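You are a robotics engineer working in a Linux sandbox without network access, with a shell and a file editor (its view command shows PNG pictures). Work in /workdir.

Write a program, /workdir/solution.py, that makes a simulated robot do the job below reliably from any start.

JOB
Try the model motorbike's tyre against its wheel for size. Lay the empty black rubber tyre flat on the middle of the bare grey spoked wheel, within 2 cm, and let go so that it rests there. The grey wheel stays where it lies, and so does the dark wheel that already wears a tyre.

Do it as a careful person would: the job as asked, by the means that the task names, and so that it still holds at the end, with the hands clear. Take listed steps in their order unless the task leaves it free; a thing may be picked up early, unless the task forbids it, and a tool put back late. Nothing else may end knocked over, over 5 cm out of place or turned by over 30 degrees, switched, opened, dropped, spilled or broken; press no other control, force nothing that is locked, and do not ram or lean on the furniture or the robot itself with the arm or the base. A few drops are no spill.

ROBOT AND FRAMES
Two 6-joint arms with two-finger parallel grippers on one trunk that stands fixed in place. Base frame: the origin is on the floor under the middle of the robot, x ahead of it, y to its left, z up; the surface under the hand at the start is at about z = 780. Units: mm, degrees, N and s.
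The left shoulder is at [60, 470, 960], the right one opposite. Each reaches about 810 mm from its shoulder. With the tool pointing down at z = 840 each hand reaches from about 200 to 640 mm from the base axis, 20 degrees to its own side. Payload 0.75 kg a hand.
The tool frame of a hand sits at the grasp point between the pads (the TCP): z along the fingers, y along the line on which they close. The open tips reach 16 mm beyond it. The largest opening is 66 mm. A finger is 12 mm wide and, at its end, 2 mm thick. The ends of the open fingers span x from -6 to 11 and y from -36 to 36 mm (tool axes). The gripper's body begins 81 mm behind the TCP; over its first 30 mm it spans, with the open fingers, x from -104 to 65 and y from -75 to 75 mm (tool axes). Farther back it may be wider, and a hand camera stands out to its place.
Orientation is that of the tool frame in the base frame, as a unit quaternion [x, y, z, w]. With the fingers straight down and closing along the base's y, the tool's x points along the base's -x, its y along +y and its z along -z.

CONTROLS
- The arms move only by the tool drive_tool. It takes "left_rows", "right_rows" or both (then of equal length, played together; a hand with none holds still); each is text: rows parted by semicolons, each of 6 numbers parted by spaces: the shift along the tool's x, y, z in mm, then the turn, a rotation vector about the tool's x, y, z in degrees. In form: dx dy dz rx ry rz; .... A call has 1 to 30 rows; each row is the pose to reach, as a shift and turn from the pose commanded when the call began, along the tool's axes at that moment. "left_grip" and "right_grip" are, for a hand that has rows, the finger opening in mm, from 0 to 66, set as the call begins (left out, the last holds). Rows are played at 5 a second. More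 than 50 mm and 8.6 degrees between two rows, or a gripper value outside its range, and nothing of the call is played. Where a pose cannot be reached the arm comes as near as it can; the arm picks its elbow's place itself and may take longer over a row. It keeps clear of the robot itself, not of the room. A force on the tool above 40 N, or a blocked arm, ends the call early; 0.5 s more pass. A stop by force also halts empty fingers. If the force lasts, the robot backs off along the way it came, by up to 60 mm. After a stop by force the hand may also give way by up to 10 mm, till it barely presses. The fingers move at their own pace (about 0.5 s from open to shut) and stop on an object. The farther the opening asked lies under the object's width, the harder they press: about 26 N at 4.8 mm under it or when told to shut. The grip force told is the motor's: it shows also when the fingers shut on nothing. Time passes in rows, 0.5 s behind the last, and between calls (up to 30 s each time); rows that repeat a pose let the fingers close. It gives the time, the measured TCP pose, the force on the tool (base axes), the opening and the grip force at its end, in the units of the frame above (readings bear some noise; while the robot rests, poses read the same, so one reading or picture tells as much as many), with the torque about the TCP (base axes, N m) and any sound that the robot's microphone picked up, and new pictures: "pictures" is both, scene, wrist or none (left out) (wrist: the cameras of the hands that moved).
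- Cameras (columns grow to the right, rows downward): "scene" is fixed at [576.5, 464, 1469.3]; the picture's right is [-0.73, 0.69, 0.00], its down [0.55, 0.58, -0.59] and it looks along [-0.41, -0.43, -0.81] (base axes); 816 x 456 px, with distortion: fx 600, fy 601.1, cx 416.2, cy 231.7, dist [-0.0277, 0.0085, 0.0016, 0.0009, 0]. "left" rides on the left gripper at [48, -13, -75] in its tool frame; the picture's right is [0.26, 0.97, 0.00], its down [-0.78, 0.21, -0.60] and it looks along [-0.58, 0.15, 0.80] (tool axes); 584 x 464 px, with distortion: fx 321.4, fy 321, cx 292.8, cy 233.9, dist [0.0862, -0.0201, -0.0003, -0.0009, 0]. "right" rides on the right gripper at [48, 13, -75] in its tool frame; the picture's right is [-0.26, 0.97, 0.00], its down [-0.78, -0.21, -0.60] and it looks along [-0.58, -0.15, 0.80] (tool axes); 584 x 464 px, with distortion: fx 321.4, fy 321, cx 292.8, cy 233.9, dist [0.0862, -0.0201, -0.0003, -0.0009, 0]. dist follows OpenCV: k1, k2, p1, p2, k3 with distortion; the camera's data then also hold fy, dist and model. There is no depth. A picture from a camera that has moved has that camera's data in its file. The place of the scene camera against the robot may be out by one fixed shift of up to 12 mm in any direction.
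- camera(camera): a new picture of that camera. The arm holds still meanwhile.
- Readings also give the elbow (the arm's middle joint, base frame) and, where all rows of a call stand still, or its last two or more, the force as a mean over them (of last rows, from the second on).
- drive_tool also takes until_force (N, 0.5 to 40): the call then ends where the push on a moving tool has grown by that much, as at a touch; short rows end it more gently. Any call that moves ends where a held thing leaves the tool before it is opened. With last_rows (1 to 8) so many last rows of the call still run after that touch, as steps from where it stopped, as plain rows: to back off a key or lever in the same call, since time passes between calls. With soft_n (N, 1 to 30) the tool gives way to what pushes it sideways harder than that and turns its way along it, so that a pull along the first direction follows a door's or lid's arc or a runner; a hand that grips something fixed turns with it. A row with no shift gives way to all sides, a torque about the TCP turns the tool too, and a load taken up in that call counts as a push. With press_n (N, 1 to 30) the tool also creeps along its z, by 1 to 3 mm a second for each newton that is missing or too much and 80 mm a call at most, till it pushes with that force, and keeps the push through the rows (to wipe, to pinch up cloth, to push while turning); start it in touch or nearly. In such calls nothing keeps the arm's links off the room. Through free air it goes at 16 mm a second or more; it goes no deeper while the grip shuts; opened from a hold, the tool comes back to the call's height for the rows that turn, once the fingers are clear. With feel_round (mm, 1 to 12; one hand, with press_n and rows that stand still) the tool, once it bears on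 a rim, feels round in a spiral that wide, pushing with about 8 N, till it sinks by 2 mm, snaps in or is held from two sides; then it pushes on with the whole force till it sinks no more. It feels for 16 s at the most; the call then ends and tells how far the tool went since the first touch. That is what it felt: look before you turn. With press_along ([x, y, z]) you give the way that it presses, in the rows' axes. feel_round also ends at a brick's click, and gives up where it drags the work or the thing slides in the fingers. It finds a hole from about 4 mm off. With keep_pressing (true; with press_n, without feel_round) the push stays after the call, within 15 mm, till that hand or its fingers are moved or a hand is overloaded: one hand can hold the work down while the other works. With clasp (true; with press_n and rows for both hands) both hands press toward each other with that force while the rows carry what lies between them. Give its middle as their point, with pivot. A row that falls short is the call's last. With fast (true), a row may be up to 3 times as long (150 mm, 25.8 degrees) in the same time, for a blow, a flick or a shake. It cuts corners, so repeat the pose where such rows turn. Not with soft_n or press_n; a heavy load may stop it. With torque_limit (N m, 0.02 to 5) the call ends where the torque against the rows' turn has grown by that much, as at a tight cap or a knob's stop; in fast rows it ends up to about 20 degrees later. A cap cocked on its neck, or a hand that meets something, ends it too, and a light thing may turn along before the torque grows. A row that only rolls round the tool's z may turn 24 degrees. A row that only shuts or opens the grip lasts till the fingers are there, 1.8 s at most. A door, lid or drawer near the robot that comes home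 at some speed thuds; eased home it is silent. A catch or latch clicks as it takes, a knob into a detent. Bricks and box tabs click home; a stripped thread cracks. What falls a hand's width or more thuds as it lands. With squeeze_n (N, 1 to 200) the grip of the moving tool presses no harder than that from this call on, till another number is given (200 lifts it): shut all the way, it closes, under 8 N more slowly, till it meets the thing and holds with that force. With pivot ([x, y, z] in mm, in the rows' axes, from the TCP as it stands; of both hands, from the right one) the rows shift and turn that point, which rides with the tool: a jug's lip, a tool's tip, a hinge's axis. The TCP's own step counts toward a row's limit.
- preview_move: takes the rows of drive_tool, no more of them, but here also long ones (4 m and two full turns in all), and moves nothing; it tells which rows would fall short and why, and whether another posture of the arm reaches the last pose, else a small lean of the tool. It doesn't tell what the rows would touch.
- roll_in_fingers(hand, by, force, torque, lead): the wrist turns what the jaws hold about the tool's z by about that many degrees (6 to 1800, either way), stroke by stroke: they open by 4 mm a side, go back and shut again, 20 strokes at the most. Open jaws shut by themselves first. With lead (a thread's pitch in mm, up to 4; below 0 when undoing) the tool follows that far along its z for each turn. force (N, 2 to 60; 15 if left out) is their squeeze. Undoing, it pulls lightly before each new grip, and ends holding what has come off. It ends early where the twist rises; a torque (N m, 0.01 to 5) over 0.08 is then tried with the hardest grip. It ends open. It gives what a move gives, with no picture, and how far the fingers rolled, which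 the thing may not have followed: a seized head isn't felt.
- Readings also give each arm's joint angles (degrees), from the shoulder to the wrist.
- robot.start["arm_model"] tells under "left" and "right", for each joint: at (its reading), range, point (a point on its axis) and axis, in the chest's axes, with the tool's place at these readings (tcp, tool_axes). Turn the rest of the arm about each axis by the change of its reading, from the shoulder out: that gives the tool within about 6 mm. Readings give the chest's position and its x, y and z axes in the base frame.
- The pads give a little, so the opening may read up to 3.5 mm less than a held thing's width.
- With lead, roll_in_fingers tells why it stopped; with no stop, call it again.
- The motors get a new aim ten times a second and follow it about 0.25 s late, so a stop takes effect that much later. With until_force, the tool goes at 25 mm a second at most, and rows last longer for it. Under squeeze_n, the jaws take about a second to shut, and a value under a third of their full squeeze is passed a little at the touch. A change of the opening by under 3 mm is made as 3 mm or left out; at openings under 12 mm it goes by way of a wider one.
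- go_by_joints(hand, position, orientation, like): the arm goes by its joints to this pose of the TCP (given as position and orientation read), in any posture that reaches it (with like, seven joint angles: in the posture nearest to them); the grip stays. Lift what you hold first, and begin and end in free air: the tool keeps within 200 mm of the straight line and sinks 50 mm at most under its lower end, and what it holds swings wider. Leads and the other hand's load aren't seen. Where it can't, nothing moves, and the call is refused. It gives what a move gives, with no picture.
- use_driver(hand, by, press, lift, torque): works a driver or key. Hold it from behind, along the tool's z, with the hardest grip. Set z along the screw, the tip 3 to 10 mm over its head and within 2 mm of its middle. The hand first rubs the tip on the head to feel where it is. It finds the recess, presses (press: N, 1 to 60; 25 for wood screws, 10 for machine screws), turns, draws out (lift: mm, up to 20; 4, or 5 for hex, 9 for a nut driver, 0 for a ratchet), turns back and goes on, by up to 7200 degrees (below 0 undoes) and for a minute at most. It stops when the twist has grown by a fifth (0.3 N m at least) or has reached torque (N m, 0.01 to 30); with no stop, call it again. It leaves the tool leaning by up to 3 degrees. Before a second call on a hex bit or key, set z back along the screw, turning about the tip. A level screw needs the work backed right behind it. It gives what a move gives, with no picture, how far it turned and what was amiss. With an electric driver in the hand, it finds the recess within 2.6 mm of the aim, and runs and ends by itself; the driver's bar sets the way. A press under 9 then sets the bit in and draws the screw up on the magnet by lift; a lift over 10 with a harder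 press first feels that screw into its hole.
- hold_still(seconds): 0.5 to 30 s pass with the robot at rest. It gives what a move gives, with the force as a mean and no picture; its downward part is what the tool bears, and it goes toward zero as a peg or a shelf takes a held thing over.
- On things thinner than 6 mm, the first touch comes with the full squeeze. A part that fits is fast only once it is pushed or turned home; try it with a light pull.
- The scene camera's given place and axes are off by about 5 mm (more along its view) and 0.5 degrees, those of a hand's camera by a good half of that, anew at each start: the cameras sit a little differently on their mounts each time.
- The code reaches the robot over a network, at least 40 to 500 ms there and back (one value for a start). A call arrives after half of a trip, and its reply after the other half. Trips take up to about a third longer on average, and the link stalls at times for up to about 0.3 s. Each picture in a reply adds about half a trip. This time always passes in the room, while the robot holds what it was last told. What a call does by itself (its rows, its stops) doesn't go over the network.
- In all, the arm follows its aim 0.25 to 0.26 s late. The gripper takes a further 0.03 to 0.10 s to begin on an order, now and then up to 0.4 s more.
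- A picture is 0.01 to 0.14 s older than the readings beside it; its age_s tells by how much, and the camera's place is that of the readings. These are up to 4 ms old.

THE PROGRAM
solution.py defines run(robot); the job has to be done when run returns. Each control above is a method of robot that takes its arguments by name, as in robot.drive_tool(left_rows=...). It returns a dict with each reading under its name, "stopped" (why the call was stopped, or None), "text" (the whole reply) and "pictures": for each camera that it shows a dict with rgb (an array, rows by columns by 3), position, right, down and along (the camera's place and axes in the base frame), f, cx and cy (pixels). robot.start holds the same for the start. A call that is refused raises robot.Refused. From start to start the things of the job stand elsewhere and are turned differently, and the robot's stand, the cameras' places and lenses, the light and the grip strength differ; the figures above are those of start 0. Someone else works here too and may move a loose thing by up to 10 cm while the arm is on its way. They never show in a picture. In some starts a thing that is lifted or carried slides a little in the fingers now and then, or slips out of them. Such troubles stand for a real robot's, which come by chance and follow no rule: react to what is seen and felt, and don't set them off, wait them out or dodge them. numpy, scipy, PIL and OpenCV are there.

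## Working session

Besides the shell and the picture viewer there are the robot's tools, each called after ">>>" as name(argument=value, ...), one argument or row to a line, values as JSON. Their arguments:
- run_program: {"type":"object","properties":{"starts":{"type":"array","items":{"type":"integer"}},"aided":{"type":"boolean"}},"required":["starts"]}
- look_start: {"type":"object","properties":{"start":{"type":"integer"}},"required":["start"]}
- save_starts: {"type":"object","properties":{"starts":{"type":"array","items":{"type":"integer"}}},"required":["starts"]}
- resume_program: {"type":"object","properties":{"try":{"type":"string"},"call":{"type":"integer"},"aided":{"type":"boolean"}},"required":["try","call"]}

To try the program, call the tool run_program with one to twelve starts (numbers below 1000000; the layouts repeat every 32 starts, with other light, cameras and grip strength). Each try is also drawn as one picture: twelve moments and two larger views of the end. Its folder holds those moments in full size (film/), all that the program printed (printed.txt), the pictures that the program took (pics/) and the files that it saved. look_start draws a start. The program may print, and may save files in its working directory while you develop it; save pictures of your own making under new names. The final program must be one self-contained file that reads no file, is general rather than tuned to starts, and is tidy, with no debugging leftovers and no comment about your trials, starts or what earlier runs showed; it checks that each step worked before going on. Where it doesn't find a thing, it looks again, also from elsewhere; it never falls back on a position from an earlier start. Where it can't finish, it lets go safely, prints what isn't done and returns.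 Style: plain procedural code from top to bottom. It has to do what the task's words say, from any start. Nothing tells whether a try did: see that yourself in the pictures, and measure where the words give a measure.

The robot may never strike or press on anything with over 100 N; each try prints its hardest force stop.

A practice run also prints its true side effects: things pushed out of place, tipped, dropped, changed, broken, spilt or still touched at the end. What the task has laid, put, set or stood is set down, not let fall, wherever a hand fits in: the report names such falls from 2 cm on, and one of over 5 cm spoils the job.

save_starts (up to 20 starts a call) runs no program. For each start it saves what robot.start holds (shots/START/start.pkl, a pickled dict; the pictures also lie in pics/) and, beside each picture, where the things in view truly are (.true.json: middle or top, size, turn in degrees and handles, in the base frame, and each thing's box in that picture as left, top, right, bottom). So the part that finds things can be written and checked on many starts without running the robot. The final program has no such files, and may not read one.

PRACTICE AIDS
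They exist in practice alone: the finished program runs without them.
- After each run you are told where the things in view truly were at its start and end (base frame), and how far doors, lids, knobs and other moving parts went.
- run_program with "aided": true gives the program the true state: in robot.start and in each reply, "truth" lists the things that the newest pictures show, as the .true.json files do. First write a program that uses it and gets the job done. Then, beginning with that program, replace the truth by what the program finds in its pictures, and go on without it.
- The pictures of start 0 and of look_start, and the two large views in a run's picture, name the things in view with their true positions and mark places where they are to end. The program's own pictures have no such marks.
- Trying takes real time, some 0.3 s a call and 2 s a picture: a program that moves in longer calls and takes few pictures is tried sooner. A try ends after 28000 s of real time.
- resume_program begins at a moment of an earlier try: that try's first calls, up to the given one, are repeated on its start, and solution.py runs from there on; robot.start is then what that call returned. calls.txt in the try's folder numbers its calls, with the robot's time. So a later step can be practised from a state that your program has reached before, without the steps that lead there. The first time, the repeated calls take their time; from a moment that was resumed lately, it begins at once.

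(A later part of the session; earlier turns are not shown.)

View /workdir/pics/w.png

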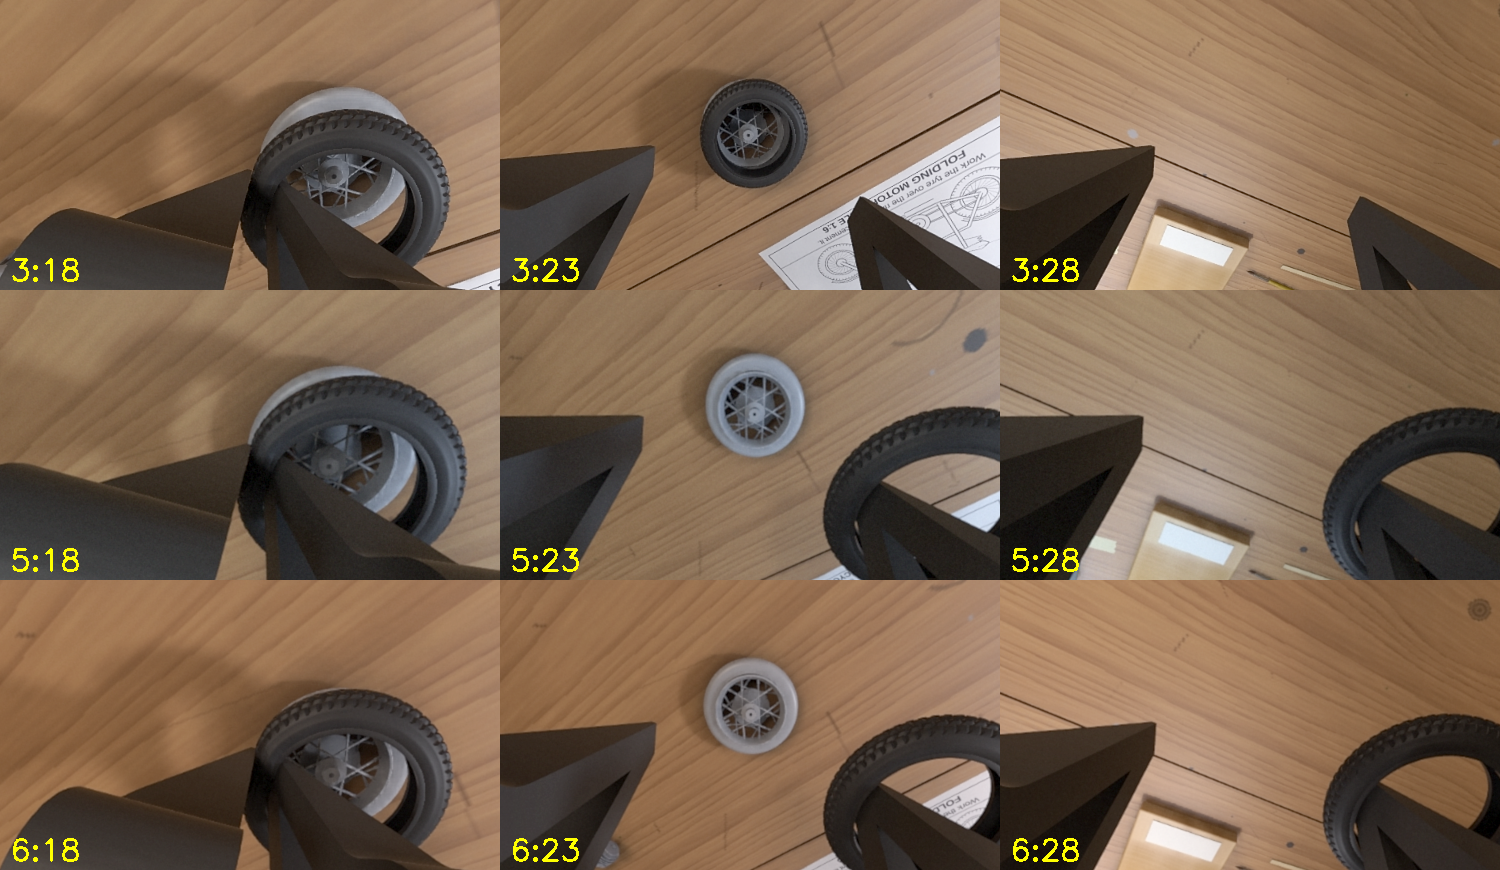

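```bash
cd /workdir/dev && cat vision.py
```

```text
"""Lay the empty rubber tyre flat on the middle of the bare grey wheel."""
import cv2
import numpy as np
from scipy import ndimage
from scipy.optimize import least_squares
from scipy.spatial.transform import Rotation

# Lengths are in mm and angles in degrees.
UP = np.array([0.0, 0.0, 1.0])
LYING_Z = 787.0            # middle of a part that lies on the bench
TYRE_HALF = 6.5            # half the tyre's thickness
WALL_RADIUS = 25.5         # middle of the tyre's wall
# Outlines of the parts: radius and half height of the core, its rounding, outer (1) or inner (-1).
OUTLINES = {"tyre": [(24.7, 0.0, 6.5, 1), (22.5, 4.5, 1.0, -1)], "wheel": [(22.5, 0.0, 5.5, 1)]}
TIP = np.array([4.4, 0.0, 16.0])   # midway between the fingertips, tool axes
# Outline of a finger's end, seen from the hand camera: tool axes, y counted from the pad outward.
FINGER = np.array([[-7.8, 2.0, -4.0], [-0.5, 0.0, 16.0], [9.3, 0.0, 16.0], [9.3, 2.6, 16.0], [13.3, 11.1, -4.0]])


def turn_by(vector):
    """Rotation matrix of a rotation vector."""
    return Rotation.from_rotvec(np.asarray(vector, float), degrees=True).as_matrix()


def unit(vectors):
    return vectors / np.maximum(np.linalg.norm(vectors, axis=-1, keepdims=True), 1e-9)


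def make_view(picture):
    """A picture's camera data, with maps of what is dark and what is grey compared with the wood."""
    rgb = picture["rgb"].astype(np.float32)
    soft = cv2.GaussianBlur(rgb, (0, 0), 0.8)
    warmth = np.log((soft[..., 0] + 6) / (soft[..., 2] + 6))
    wood = (warmth > 0.3) & (soft[..., 0] > 50)
    if not wood.any():
        wood[:] = True
    wood_warmth, wood_red = np.median(warmth[wood]), np.median(soft[..., 0][wood])
    neutral = np.clip((wood_warmth - warmth - 0.2) / 0.2, 0, 1)
    dark = np.clip((0.58 - (2 * soft[..., 0] - soft[..., 2]) / wood_red) / 0.2 + 0.5, 0, 1)
    view = dict(picture, axes=np.array([picture["right"], picture["down"], picture["along"]]))
    view.update(dark=dark, grey=neutral * (1 - dark), neutral=neutral, light=soft.mean(2) / wood_red,
                red=(2 * rgb[..., 0] - rgb[..., 2]) / wood_red, warm=(rgb[..., 0] - rgb[..., 2]) / wood_red,
                free=np.ones_like(dark))
    return view


def project(view, points):
    """Pixels of points in the base frame; those far outside the lens's field go to -1000."""
    local = (points - view["position"]) @ view["axes"].T
    depth = np.maximum(local[..., 2], 1e-3)
    x, y = local[..., 0] / depth, local[..., 1] / depth
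    k1, k2, p1, p2, k3 = view.get("dist", np.zeros(5))
    r2 = x * x + y * y
    gain = 1 + r2 * (k1 + r2 * (k2 + r2 * k3))
    u = view["f"] * (x * gain + 2 * p1 * x * y + p2 * (r2 + 2 * x * x)) + view["cx"]
    v = view.get("fy", view["f"]) * (y * gain + p1 * (r2 + 2 * y * y) + 2 * p2 * x * y) + view["cy"]
    return np.where(r2[..., None] < 4, np.stack([u, v], -1), -1000.0)


def sample(image, pixels):
    """Values of a map at pixels; 0 outside the picture."""
    return ndimage.map_coordinates(image, [pixels[..., 1], pixels[..., 0]], order=1)


def find_edges(view, pixels, normals, span, rising, inside):
    """Along each normal, the strongest step up of one map that has the other map on its inner side."""
    steps = np.arange(-span - 4, span + 4.01, 0.5)
    line = pixels[:, None] + steps[None, :, None] * normals[:, None]
    slope = ndimage.gaussian_filter1d(sample(view[rising], line), 2, axis=1, order=1)
    free = ndimage.minimum_filter1d(sample(view["free"], line), 13, axis=1) > 0.5
    strength = slope * (np.roll(sample(view[inside], line), 6, axis=1) > 0.5) * free
    best = strength[:, 8:-8].argmax(1) + 8
    rows = np.arange(len(pixels))
    before, peak, after = (slope[rows, best + k] for k in (-1, 0, 1))
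    offset = steps[best] + 0.25 * np.clip((after - before) / np.maximum(2 * peak - before - after, 1e-6), -2, 2)
    found = (strength[rows, best] > 0.008) & (peak >= np.maximum(before, after))
    return pixels + offset[:, None] * normals, found


def fit_outline(view, outline, guess, spread, spans, rising, inside):
    """Fit outline(values) -> (pixels, normals) to the picture's edges; also tell which points agree."""
    values = np.array(guess, float)
    for span in spans:
        edges, found = find_edges(view, *outline(values), span, rising, inside)

        def misses(trial):
            pixels, normals = outline(trial)
            return ((edges - pixels) * normals).sum(1)

        def residuals(trial):
            scaled = misses(trial)[found] / max(0.6, span / 6)
            return np.r_[np.sign(scaled) * np.sqrt(np.log1p(scaled ** 2)), (trial - guess) / spread]

        values = least_squares(residuals, values, max_nfev=15).x
    return values, found & (np.abs(misses(values)) < 1.3)


def ring_outline(view, kind, centre, frame):
    """Pixels and outward normals of a part's silhouette; the frame's third column is its axis."""
    angles = np.linspace(0, 2 * np.pi, 72, endpoint=False)
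    radial = np.c_[np.cos(angles), np.sin(angles), 0 * angles] @ frame.T
    axis = frame[:, 2]
    pixels, normals = [], []
    for radius, half, rounding, side in OUTLINES[kind]:
        points = core = centre + radius * radial
        for _ in range(2):
            sight = view["position"] - points
            outward = side * unit((sight @ axis)[:, None] * radial - (sight * radial).sum(1)[:, None] * axis)
            points = core + half * np.tanh(20 * outward @ axis)[:, None] * axis + rounding * outward
        here = project(view, points)
        along = project(view, points + 0.1 * np.cross(axis, radial)) - here
        pixels.append(here)
        normals.append(side * unit(np.c_[-along[:, 1], along[:, 0]]))
    return np.vstack(pixels), np.vstack(normals)


def fit_ring(view, kind, centre, frame, spread):
    """Centre and frame of a part near a guess, and the share of its outline that the picture bears out."""
    def outline(values):
        return ring_outline(view, kind, values[:3], turn_by(frame[:, :2] @ values[3:]) @ frame)

    scale = view["f"] / np.linalg.norm(centre - view["position"])
    spans = [max(2.0, round(mm * scale)) for mm in (7, 5, 2.5, 1.2, 0.8)]
    maps = ("red", "dark") if kind == "tyre" else ("warm", "neutral")
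    fits = [fit_outline(view, outline, np.r_[centre, 0, 0], np.array(spread), spans[first:], *maps) for first in (3, 0)]
    values, agree = max(fits, key=lambda fit: fit[1].sum())
    return {"centre": values[:3], "frame": turn_by(frame[:, :2] @ values[3:]) @ frame, "support": agree.mean()}


def search(view, kind, spread):
    """The part that lies on the bench, wherever in the picture it is; None if it isn't seen."""
    grid = np.stack(np.meshgrid(np.arange(150.0, 700, 2), np.arange(-700.0, 700, 2), [LYING_Z], indexing="ij"), -1)[:, :, 0]
    pixels = project(view, grid)
    free = sample(view["free"], pixels)
    radius = 2 * np.hypot(*np.mgrid[-22:23, -22:23])

    def band(name, inner, outer):
        kernel = ((radius >= inner) & (radius <= outer)).astype(np.float32)
        kernel /= kernel.sum()
        total = cv2.filter2D(sample(view[name], pixels) * free, -1, kernel)
        return total / np.maximum(cv2.filter2D(free, -1, kernel), 0.6)

    if kind == "tyre":
        score = band("dark", 23, 29) - band("dark", 0, 12) - band("dark", 38, 44)
    else:
        spokes = band("light", 7, 14) / np.maximum(band("light", 20, 25), 0.01)
        score = band("grey", 20, 25) - band("grey", 35, 41) - np.clip(3 * (spokes - 0.85), 0, 1)
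    peaks = np.argwhere((score == ndimage.maximum_filter(score, 21)) & (score > 0.4))
    for peak in sorted(map(tuple, peaks), key=lambda at: -score[at])[:4]:
        ring = fit_ring(view, kind, grid[peak], np.eye(3), spread)
        if ring["support"] > 0.5:
            return ring
    return None


def finger_corners(gap, side):
    return (FINGER + [0, gap / 2, 0]) * [1, side, 1]


def calibrate(view, gap):
    """How far the hand camera sits from its given place, told by the open fingers; view in tool axes."""
    def outline(shift):
        pixels, normals = [], []
        for side in (-1, 1):
            corners = finger_corners(gap, side) - shift
            for k in (0, 1, 3):
                edge = project(view, np.linspace(corners[k], corners[k + 1], 16)[2:-2])
                across, down = unit(edge[-1] - edge[0])
                pixels.append(edge)
                normals.append(np.tile([side * down, -side * across], (len(edge), 1)))
        return np.vstack(pixels), np.vstack(normals)

    shift, agree = fit_outline(view, outline, np.zeros(3), np.full(3, 10.0), (35, 20, 10, 5, 3), "red", "dark")
    return shift if agree.mean() > 0.8 else None


def mask_fingers(view, gap):
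    """Mark the pixels that the fingers hide; view in tool axes."""
    for side in (-1, 1):
        corners = project(view, finger_corners(gap, side))
        corners[0] += 500 * unit(corners[0] - corners[1])
        corners[4] += 500 * unit(corners[4] - corners[3])
        polygon = [np.round(corners).astype(np.int32)]
        cv2.fillPoly(view["free"], polygon, 0)
        cv2.polylines(view["free"], polygon, True, 0, 5)


def mask_tyre(view, tyre):
    """Mark the pixels that the tyre hides."""
    edges = list(np.round(ring_outline(view, "tyre", tyre["centre"], tyre["frame"])[0]).astype(np.int32).reshape(2, -1, 2))
    cv2.fillPoly(view["free"], edges, 0)
    cv2.polylines(view["free"], edges, True, 0, 3)


def share(view, name, centre, inner, outer):
    """Mean of a map over what is seen of a level band round a point; NaN if it is hidden."""
    radius, angle = np.meshgrid(np.linspace(inner, outer, 8), np.linspace(0, 2 * np.pi, 60, endpoint=False))
    pixels = project(view, centre + np.stack([radius * np.cos(angle), radius * np.sin(angle), 0 * angle], -1))
    seen = sample(view["free"], pixels) > 0.5
    return sample(view[name], pixels)[seen].mean() if seen.mean() > 0.1 else np.nan
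```

```bash
cd /workdir/dev && cat arm.py job.py shim.py sheet.py; ls -la /workdir /workdir/runs
```

```text
PLAY = np.array([0.14, 1.0, 0.0, 0.48, 0.15, 0.2, 0.2])   # how far each joint trails its command


def jacobian(model, angles):
    """Shift and turn of the TCP for a degree of each joint."""
    turn, shift, points, axes = np.eye(3), np.zeros(3), [], []
    for at, point, axis, angle in zip(model["at"], model["point"], model["axis"], angles):
        points.append(turn @ point + shift)
        axes.append(turn @ axis)
        step = turn_by(np.multiply(axis, angle - at))
        shift = shift + turn @ (point - step @ point)
        turn = turn @ step
    levers = turn @ model["tcp"] + shift - points
    return np.vstack([np.radians(np.cross(axes, levers)).T, np.transpose(axes)])


def new_arm(robot, hand):
    model = robot.start["arm_model"][hand]
    return {"robot": robot, "hand": hand, "model": model, "reading": robot.start, "lag": np.zeros(7),
            "shoulder": np.add(model["point"][1], robot.start["chest position"]),
            "side": 1 if hand == "left" else -1, "level": np.eye(3), "camera_shift": None}


def read(arm, name):
    return np.array(arm["reading"][f"{arm['hand']}_{name}"], float)


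def pose(arm):
    """Place of the fingertips and the tool's axes, with the tilt that the camera found taken out."""
    turn = Rotation.from_quat(read(arm, "orientation")).as_matrix()
    return read(arm, "position") + turn @ TIP, arm["level"] @ turn


def move(arm, tip, turn, step=25.0, grip=None, pictures="none"):
    """Take the fingertips straight to a pose, leading each joint by its lag. False if the call was stopped."""
    hand = arm["hand"]
    now = arm["level"].T @ pose(arm)[1]
    turn = arm["level"].T @ turn
    way = np.r_[tip - turn @ TIP - read(arm, "position"), Rotation.from_matrix(turn @ now.T).as_rotvec(degrees=True)]
    count = int(np.clip(np.ceil(max(np.linalg.norm(way[:3]) / step, np.linalg.norm(way[3:]) / 5)), 2, 29))
    angles, lag = read(arm, "joint angles"), arm["lag"]
    lead = jacobian(arm["model"], angles) @ lag
    commanded = turn_by(lead[3:]) @ now
    rows = []
    for k in range(1, count + 1):
        effect = jacobian(arm["model"], angles)
        change = np.linalg.pinv(effect, 1e-3) @ way / count
        angles, lag = angles + change, np.clip(lag + 10 * change, -PLAY, PLAY)
        aim = way * k / count + effect @ lag - lead
        rows.append(" ".join(f"{value:.2f}" for value in np.r_[aim[:3] @ commanded, aim[3:] @ commanded]))
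    order = {f"{hand}_rows": "; ".join(rows + rows[-1:]), "pictures": pictures}
    if grip is not None:
        order[f"{hand}_grip"] = grip
    arm["reading"], arm["lag"] = arm["robot"].drive_tool(**order), lag
    return not arm["reading"]["stopped"]


def set_grip(arm, opening):
    hand = arm["hand"]
    order = {f"{hand}_rows": "; ".join(["0 0 0 0 0 0"] * 4), f"{hand}_grip": opening}
    arm["reading"] = arm["robot"].drive_tool(**order)
    return float(read(arm, "finger_gap"))


def hand_view(arm):
    """A new picture of the hand camera, placed by the fingertips, with the fingers masked."""
    hand = arm["hand"]
    view = make_view(arm["robot"].camera(camera=hand)["pictures"][hand])
    tip, turn = pose(arm)
    as_read, gap = arm["level"].T @ turn, read(arm, "finger_gap")
    view["position"], view["axes"] = (view["position"] - read(arm, "position")) @ as_read, view["axes"] @ as_read
    if arm["camera_shift"] is None and gap > 60:
        arm["camera_shift"] = calibrate(view, gap)
    if arm["camera_shift"] is not None:
        view["position"] = view["position"] + arm["camera_shift"]
    mask_fingers(view, gap)
    view["position"], view["axes"] = tip + turn @ (view["position"] - TIP), view["axes"] @ turn.T
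    return view


def turn_between(start, end):
    """The shortest rotation that takes one direction to another."""
    return Rotation.align_vectors([end], [start])[0].as_matrix()


def take_as_level(arm, ring):
    """Correct the tool's tilt by a part that lies flat, and give that part in the corrected frame."""
    fix, tip = turn_between(ring["frame"][:, 2], UP), pose(arm)[0]
    arm["level"] = fix @ arm["level"]
    return dict(ring, centre=tip + fix @ (ring["centre"] - tip), frame=np.eye(3))


def facing(arm, place):
    """Tool axes with the fingers down and the camera looking away from the shoulder, toward a place."""
    ahead = unit((place - arm["shoulder"]) * [1, 1, 0])
    return np.column_stack([-ahead, np.cross(UP, ahead), -UP])


def park(arm):
    place = arm["shoulder"] + [260, 0, 50]
    move(arm, place, facing(arm, place), grip=66)


def tilt(ring):
    return np.degrees(np.arccos(np.clip(ring["frame"][2, 2], -1, 1)))


def scene_view(robot):
    return make_view(robot.camera(camera="scene")["pictures"]["scene"])


def note_places(view, places, spread):
    """Add the parts that are still missing from places, as far as this view shows them."""
    for kind in OUTLINES:
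        if kind not in places:
            ring = search(view, kind, spread)
            if ring:
                places[kind] = ring["centre"]
    return len(places) == len(OUTLINES)


def survey(arms, places):
    """Look for the missing parts: with the scene camera, then along the bench with each hand's."""
    robot = arms[0]["robot"]
    for arm in arms:
        park(arm)
    if note_places(scene_view(robot), places, FLAT):
        return True
    for arm in arms:
        for heading in range(10, -81, -15):
            spot = arm["shoulder"] + turn_by([0, 0, arm["side"] * heading]) @ [330, 0, 0]
            move(arm, spot, facing(arm, spot))
            if note_places(hand_view(arm), places, LOOSE):
                return True
        park(arm)
    return False


def look_at_tyre(arm, place):
    """Hover over the tyre with open fingers; give the view and the tyre, or None for it."""
    for _ in range(3):
        turn = facing(arm, place)
        move(arm, place + 90 * UP + 15 * turn[:, 0], turn, grip=66)
        view = hand_view(arm)
        tyre = search(view, "tyre", LOOSE)
        DBG(arm, 'hover', tyre, 'rubber tyre')
        if tyre is None or (arm["camera_shift"] is not None and np.linalg.norm(tyre["centre"] - place) < 30):
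            return view, tyre
        place = tyre["centre"]
    return view, None


def rests_on_wheel(view, tyre):
    """True if the tyre is level, the wheel's rim shows all round its hole and no wheel sticks out."""
    mask_tyre(view, tyre)
    under = tyre["centre"] - 10 * UP
    NOTE('   rests', round(tilt(tyre),1), share(view, "neutral", under, 17, 21), share(view, "grey", under, 33, 40))
    return tilt(tyre) < 9 and share(view, "neutral", under, 17, 21) > 0.7 and share(view, "grey", under, 33, 40) < 0.1


def pick_up(arm, view, tyre):
    """Take the tyre by its wall and lift it. False if the fingers didn't get it."""
    def clutter(yaw):
        outward = -turn_by([0, 0, yaw]) @ facing(arm, tyre["centre"])[:, 1]
        spots = [tyre["centre"] + reach * outward for reach in (12, 43)]
        return np.nansum([share(view, "grey", spot, 0, 9) for spot in spots]) + abs(yaw) / 300

    upright = turn_by([0, 0, min(range(-90, 91, 30), key=clutter)]) @ facing(arm, tyre["centre"])
    for height in (40, 18, -GRIP_DEPTH):
        if height > 0 and tilt(tyre) < 7:
            tyre = take_as_level(arm, tyre)
        turn = turn_between(UP, tyre["frame"][:, 2]) @ upright
        move(arm, tyre["centre"] + turn @ [0, -WALL_RADIUS, -height], turn, step=10, grip=28)
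        before = tyre["centre"]
        tyre = fit_ring(hand_view(arm), "tyre", before, tyre["frame"], [10, 10, 10, 3, 3])
        DBG(arm, 'h%g' % height, tyre, 'rubber tyre')
        if tyre["support"] < 0.3:
            return False
    tip, turn = pose(arm)
    miss = (tyre["centre"] - tip) @ turn - [0, WALL_RADIUS, -GRIP_DEPTH]
    NOTE('   grip miss', miss)
    if np.any(np.abs(miss) > [5, 7, 2.5]) or not WALL_GAP[0] < set_grip(arm, 0) < WALL_GAP[1]:
        return False
    arm["held"] = {"centre": np.array([0, WALL_RADIUS, -GRIP_DEPTH]), "frame": np.diag([-1.0, 1, -1])}
    move(arm, np.r_[tip[:2], tyre["centre"][2] + CARRY - GRIP_DEPTH], upright, step=10)
    return True


def look_past_tyre(arm):
    """Measure how the tyre sits in the fingers; give the view with it masked, or None if it is gone."""
    if read(arm, "finger_gap") < WALL_GAP[0]:
        return None
    view, (tip, turn), held = hand_view(arm), pose(arm), arm["held"]
    tyre = fit_ring(view, "tyre", tip + turn @ held["centre"], turn @ held["frame"], [4, 2, 4, 8, 8])
    DBG(arm, 'held', tyre, 'rubber tyre')
    NOTE('      inhand', (tyre["centre"] - tip) @ turn, np.degrees(tyre['frame'][:, 2] @ turn)[:2], read(arm, 'finger_gap'))
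    if tyre["support"] < 0.18:
        return None
    arm["held"] = {"centre": (tyre["centre"] - tip) @ turn, "frame": turn.T @ tyre["frame"]}
    mask_tyre(view, tyre)
    return view


def carry(arm, centre, upright, step=25.0):
    """Bring the held tyre's middle to a point, with the tyre level."""
    turn = turn_between(upright @ arm["held"]["frame"][:, 2], UP) @ upright
    return move(arm, centre - turn @ arm["held"]["centre"], turn, step)


def let_go(arm):
    """Open the fingers a little and draw them straight up."""
    set_grip(arm, 24)
    tip, turn = pose(arm)
    move(arm, tip + 45 * UP, turn, step=10)


def lay_on_wheel(arm, places):
    """Carry the tyre to the wheel and lower it onto the rim. False if the wheel or the tyre is lost."""
    if look_past_tyre(arm) is None:
        return False
    tip, turn = pose(arm)
    height = (tip + turn @ arm["held"]["centre"])[2]
    for _ in range(5):
        upright = facing(arm, places["wheel"])
        carry(arm, np.r_[places["wheel"][:2], height] + upright @ [-5, 60, 0], upright)
        view = look_past_tyre(arm)
        if view is None:
            return False
        wheel = search(view, "wheel", LOOSE)
        DBG(arm, 'wheel', wheel, 'spoked wheel')
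        if wheel is None:
            wheel = search(scene_view(arm["robot"]), "wheel", FLAT)
            if wheel is None:
                del places["wheel"]
                return False
            places["wheel"] = wheel["centre"]
            continue
        moved = np.linalg.norm((wheel["centre"] - places["wheel"])[:2]) > 15
        places["wheel"] = wheel["centre"]
        if moved:
            continue
        wheel = take_as_level(arm, wheel)
        for above in (34, 23):
            carry(arm, wheel["centre"] + above * UP, upright, step=10)
            view = look_past_tyre(arm)
            if view is None:
                return False
            wheel = fit_ring(view, "wheel", wheel["centre"], np.eye(3), [6, 6, 0.3, 0.3, 0.3])
            DBG(arm, 'wheel%d' % above, wheel, 'spoked wheel')
            if wheel["support"] < 0.08:
                break
        else:
            carry(arm, wheel["centre"] + RELEASE * UP, upright, step=3)
            NOTE('   RELEASE', rel())
            places["tyre"] = wheel["centre"] + 12 * UP
            return True
        carry(arm, np.r_[places["wheel"][:2], height], upright, step=10)
    return False


FLAT = [20, 20, 0.3, 1, 1]
LOOSE = [20, 20, 10, 8, 8]
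GRIP_DEPTH, CARRY, RELEASE = 3.5, 36.0, 15.0
WALL_GAP = (3.0, 14.0)


def run(robot):
    arms = [new_arm(robot, hand) for hand in ("left", "right")]
    places = {}
    note_places(make_view(robot.start["pictures"]["scene"]), places, FLAT)
    arm = arms[0]
    park(arms[1])
    for _ in range(10):
        if len(places) < 2 and not survey(arms, places):
            break
        view, tyre = look_at_tyre(arm, places.pop("tyre"))
        if tyre is None:
            continue
        if rests_on_wheel(view, tyre):
            print("The tyre rests on the wheel.")
            return
        places["tyre"] = tyre["centre"]
        if pick_up(arm, view, tyre):
            if not lay_on_wheel(arm, places):
                NOTE('LAY FAILED')
                tip, turn = pose(arm)
                places["tyre"] = np.r_[(tip + turn @ arm["held"]["centre"])[:2], LYING_Z]
        let_go(arm)
    print("Not done: the tyre is not on the wheel.")


import pickle
LOG=[]
class Spy:
    def __init__(s,robot): s.r=robot; s.start=robot.start; s.Refused=robot.Refused; LOG.append(('start',{},robot.start))
    def __getattr__(s,name):
        def call(**kw):
            r=getattr(s.r,name)(**kw); LOG.append((name,kw,r))
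            extra=[l[:160] for l in r['text'].split('\n') if not l.startswith(('left_','right_','chest','clock','left joints allow','right joints allow'))]
            if extra and name not in('preview_move','camera'): NOTE('  !',len(LOG)-1,name,extra)
            return r
        return call
NOTES=[]
def NOTE(*a): NOTES.append(' '.join(str(x) for x in a))
def truth(name):
    for n,kw,r in LOG[::-1]:
        for t in r.get('truth',[]):
            if name in t['name']: return t
def DBG(arm,tag,ring,name):
    t=truth(name)
    if ring is None: return NOTE(len(LOG)-1,tag,'NONE',t and t['centre'])
    NOTE(len(LOG)-1,tag,'tip',pose(arm)[0],'err' if t else 'at',ring['centre']-(t['centre'] if t else 0),'tilt',np.degrees(ring['frame'][:2,2]),'sup %.2f'%ring['support'],'lvl',np.degrees(arm['level'][:2,2]),'true',t and t['centre'])
np.set_printoptions(linewidth=200,suppress=True,precision=1)
_run=run
def run(robot):
    try: _run(Spy(robot))
    finally:
        pickle.dump(LOG,open('log.pkl','wb')); open('notes.txt','w').write('\n'.join(NOTES)+'\n')
def rel():
    t,w=truth('rubber tyre'),truth('spoked wheel')
    return t and w and (np.subtract(t['centre'],w['centre']),[c[2] for c in t['corners']],w['tilt'])
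import sys,pickle,cv2,numpy as np
L=pickle.load(open(f'../runs/{sys.argv[1]}/log.pkl','rb')); sel=[int(a) for a in sys.argv[2:]]
ims=[]
for i,(n,kw,r) in enumerate(L):
    for c in('left','right'):
        if i and c in r.get('pictures',{}) and (not sel or i in sel):
            im=((r['pictures'][c]['rgb'][:290,40:540,::-1]/255.)**.75*255).astype(np.uint8).copy(); cv2.putText(im,str(i),(10,280),0,1,(0,255,255),2); ims.append(im)
while len(ims)%3: ims.append(ims[0]*0)
cv2.imwrite('../pics/w.png',np.vstack([np.hstack(ims[i:i+3]) for i in range(0,len(ims),3)]))
/workdir:
total 52
drwxr-xr-x  7 agent agent  4096 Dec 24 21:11 .
drwxr-xr-x 22 root  root   4096 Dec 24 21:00 ..
drwxr-xr-x  2 agent agent  4096 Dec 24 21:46 dev
drwxr-xr-x  2 agent agent  4096 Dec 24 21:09 pics
drwxr-xr-x 13 agent agent  4096 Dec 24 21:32 runs
drwxr-xr-x 22 agent agent  4096 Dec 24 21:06 shots
-rw-r--r--  1 agent agent 23290 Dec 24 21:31 solution.py
drwxr-xr-x  3 agent agent  4096 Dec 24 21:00 start0

/workdir/runs:
total 52
drwxr-xr-x 13 agent agent 4096 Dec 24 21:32 .
drwxr-xr-x  7 agent agent 4096 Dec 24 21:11 ..
drwxr-xr-x  4 agent agent 4096 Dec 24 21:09 002_start0
drwxr-xr-x  4 agent agent 4096 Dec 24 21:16 003_start0
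drwxr-xr-x  4 agent agent 4096 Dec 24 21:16 003_start1
drwxr-xr-x  4 agent agent 4096 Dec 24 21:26 004_start0
drwxr-xr-x  4 agent agent 4096 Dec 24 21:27 004_start1
drwxr-xr-x  4 agent agent 4096 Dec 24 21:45 005_start1
drwxr-xr-x  4 agent agent 4096 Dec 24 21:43 005_start2
drwxr-xr-x  4 agent agent 4096 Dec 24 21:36 005_start3
drwxr-xr-x  4 agent agent 4096 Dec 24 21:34 005_start4
drwxr-xr-x  4 agent agent 4096 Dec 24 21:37 005_start5
drwxr-xr-x  4 agent agent 4096 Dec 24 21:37 005_start6
```

```bash
cd /workdir/dev && head -30 ../runs/005_start5/notes.txt; head -40 ../runs/005_start5/calls.txt; ls ../runs/005_start5 ../runs/005_start5/film; python sheet.py 005_start5
```

```text
3 hover tip [424.1 207.7 874.7] err [ 1.5  4.9 -2.1] tilt [ 1.  -2.6] sup 0.93 lvl [0. 0.] true [440.0, 200.0, 787.0]
   rests 2.8 0.0 0.0016786996
5 h40 tip [429.3 178.7 824.5] err [ 2.7  1.3 -0.8] tilt [0.5 0.7] sup 0.80 lvl [-1.   2.6] true [440.0, 200.0, 787.0]
7 h18 tip [427.  181.2 804.4] err [ 2.   1.6 -0.4] tilt [0.4 0.1] sup 0.69 lvl [-1.4  2. ] true [440.0, 200.0, 787.0]
9 h-3.5 tip [427.3 181.4 784.3] err [ 1.4  1.4 -0.4] tilt [0.1 0.2] sup 0.60 lvl [-1.4  2. ] true [440.0, 200.0, 787.0]
   grip miss [-0.2 -1.1  1. ]
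12 held tip [427.8 180.5 818.1] err [1.4 1.8 0.6] tilt [-5.  -5.1] sup 0.49 lvl [-1.4  2. ] true [441.0, 199.0, 824.0]
      inhand [-0.4 25.  -6.6] [ 1.4 -7.2] 6.6
14 held tip [391.2 126.8 820.8] err [1.4 1.6 0.4] tilt [-0.5 -0.5] sup 0.47 lvl [-1.4  2. ] true [410.0, 141.0, 824.0]
      inhand [-0.7 25.  -6.6] [ 1.  -7.5] 6.6
14 wheel tip [391.2 126.8 820.8] err [ 1.4  2.8 -1.1] tilt [-0.5  1. ] sup 0.67 lvl [-1.4  2. ] true [366.0, 111.0, 787.0]
16 held tip [345.6 100.6 815.2] err [0.5 2.3 0.4] tilt [ 1.2 -0.1] sup 0.42 lvl [-0.9  1. ] true [365.0, 114.0, 818.0]
      inhand [-0.5 24.8 -6.5] [ 0.8 -6.6] 6.6
16 wheel34 tip [345.6 100.6 815.2] err [ 2.9  2.4 -1.1] tilt [-0. -0.] sup 0.12 lvl [-0.9  1. ] true [366.0, 111.0, 787.0]
18 held tip [350.2  97.5 806.5] err [1.2 1.9 0.7] tilt [0. 0.] sup 0.37 lvl [-0.9  1. ] true [369.0, 112.0, 809.0]
      inhand [ 0.1 25.3 -6.2] [ 0.5 -6.5] 6.6
18 wheel23 tip [350.2  97.5 806.5] err [ 1.6  1.9 -1.1] tilt [0. 0.] sup 0.24 lvl [-0.9  1. ] true [366.0, 111.0, 787.0]
   RELEASE {'name': 'black rubber tyre', 'centre': [367.0, 110.0, 801.0], 'corners': [[397.0, 106.0, 801.0], [370.0, 141.0, 800.0], [336.0, 114.0, 800.0], [363.0, 79.0, 801.0]], 'top_z': 808.0} {'name': 'grey spoked wheel', 'centre': [366.0, 111.0, 787.0], 'size': [56.0, 56.0, 15.0], 'yaw': -5.0, 'tilt': 0, 'foot_top_z': [780.0, 795.0]}
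23 hover NONE [396.0, 157.0, 893.0]
1 4.8 s drive_tool
2 7.4 s drive_tool
3 7.4 s camera
4 9.7 s drive_tool
5 9.8 s camera
6 11.3 s drive_tool
7 11.4 s camera
8 12.9 s drive_tool
9 13.0 s camera
10 14.8 s drive_tool
11 16.4 s drive_tool
12 16.4 s camera
13 18.3 s drive_tool
14 18.3 s camera
15 20.7 s drive_tool
16 20.8 s camera
17 22.2 s drive_tool
18 22.3 s camera
19 24.2 s drive_tool
20 26.2 s drive_tool
21 27.9 s drive_tool
22 29.3 s drive_tool
23 29.4 s camera
24 33.7 s drive_tool
25 34.9 s drive_tool
26 35.0 s camera
27 36.9 s drive_tool
28 36.9 s camera
29 38.6 s drive_tool
30 38.7 s camera
31 40.4 s drive_tool
32 40.4 s camera
33 42.1 s drive_tool
34 42.2 s camera
35 43.9 s drive_tool
36 44.0 s camera
37 45.7 s drive_tool
38 45.7 s camera
39 47.6 s drive_tool
40 47.7 s camera
../runs/005_start5:
calls.txt
film
film.png
log.pkl
notes.txt
pics
printed.txt
solution.py

../runs/005_start5/film:
00_0s.png
01_7s.png
02_18s.png
03_24s.png
04_29s.png
05_35s.png
06_40s.png
07_46s.png
08_52s.png
09_58s.png
10_69s.png
11_69s.png
```

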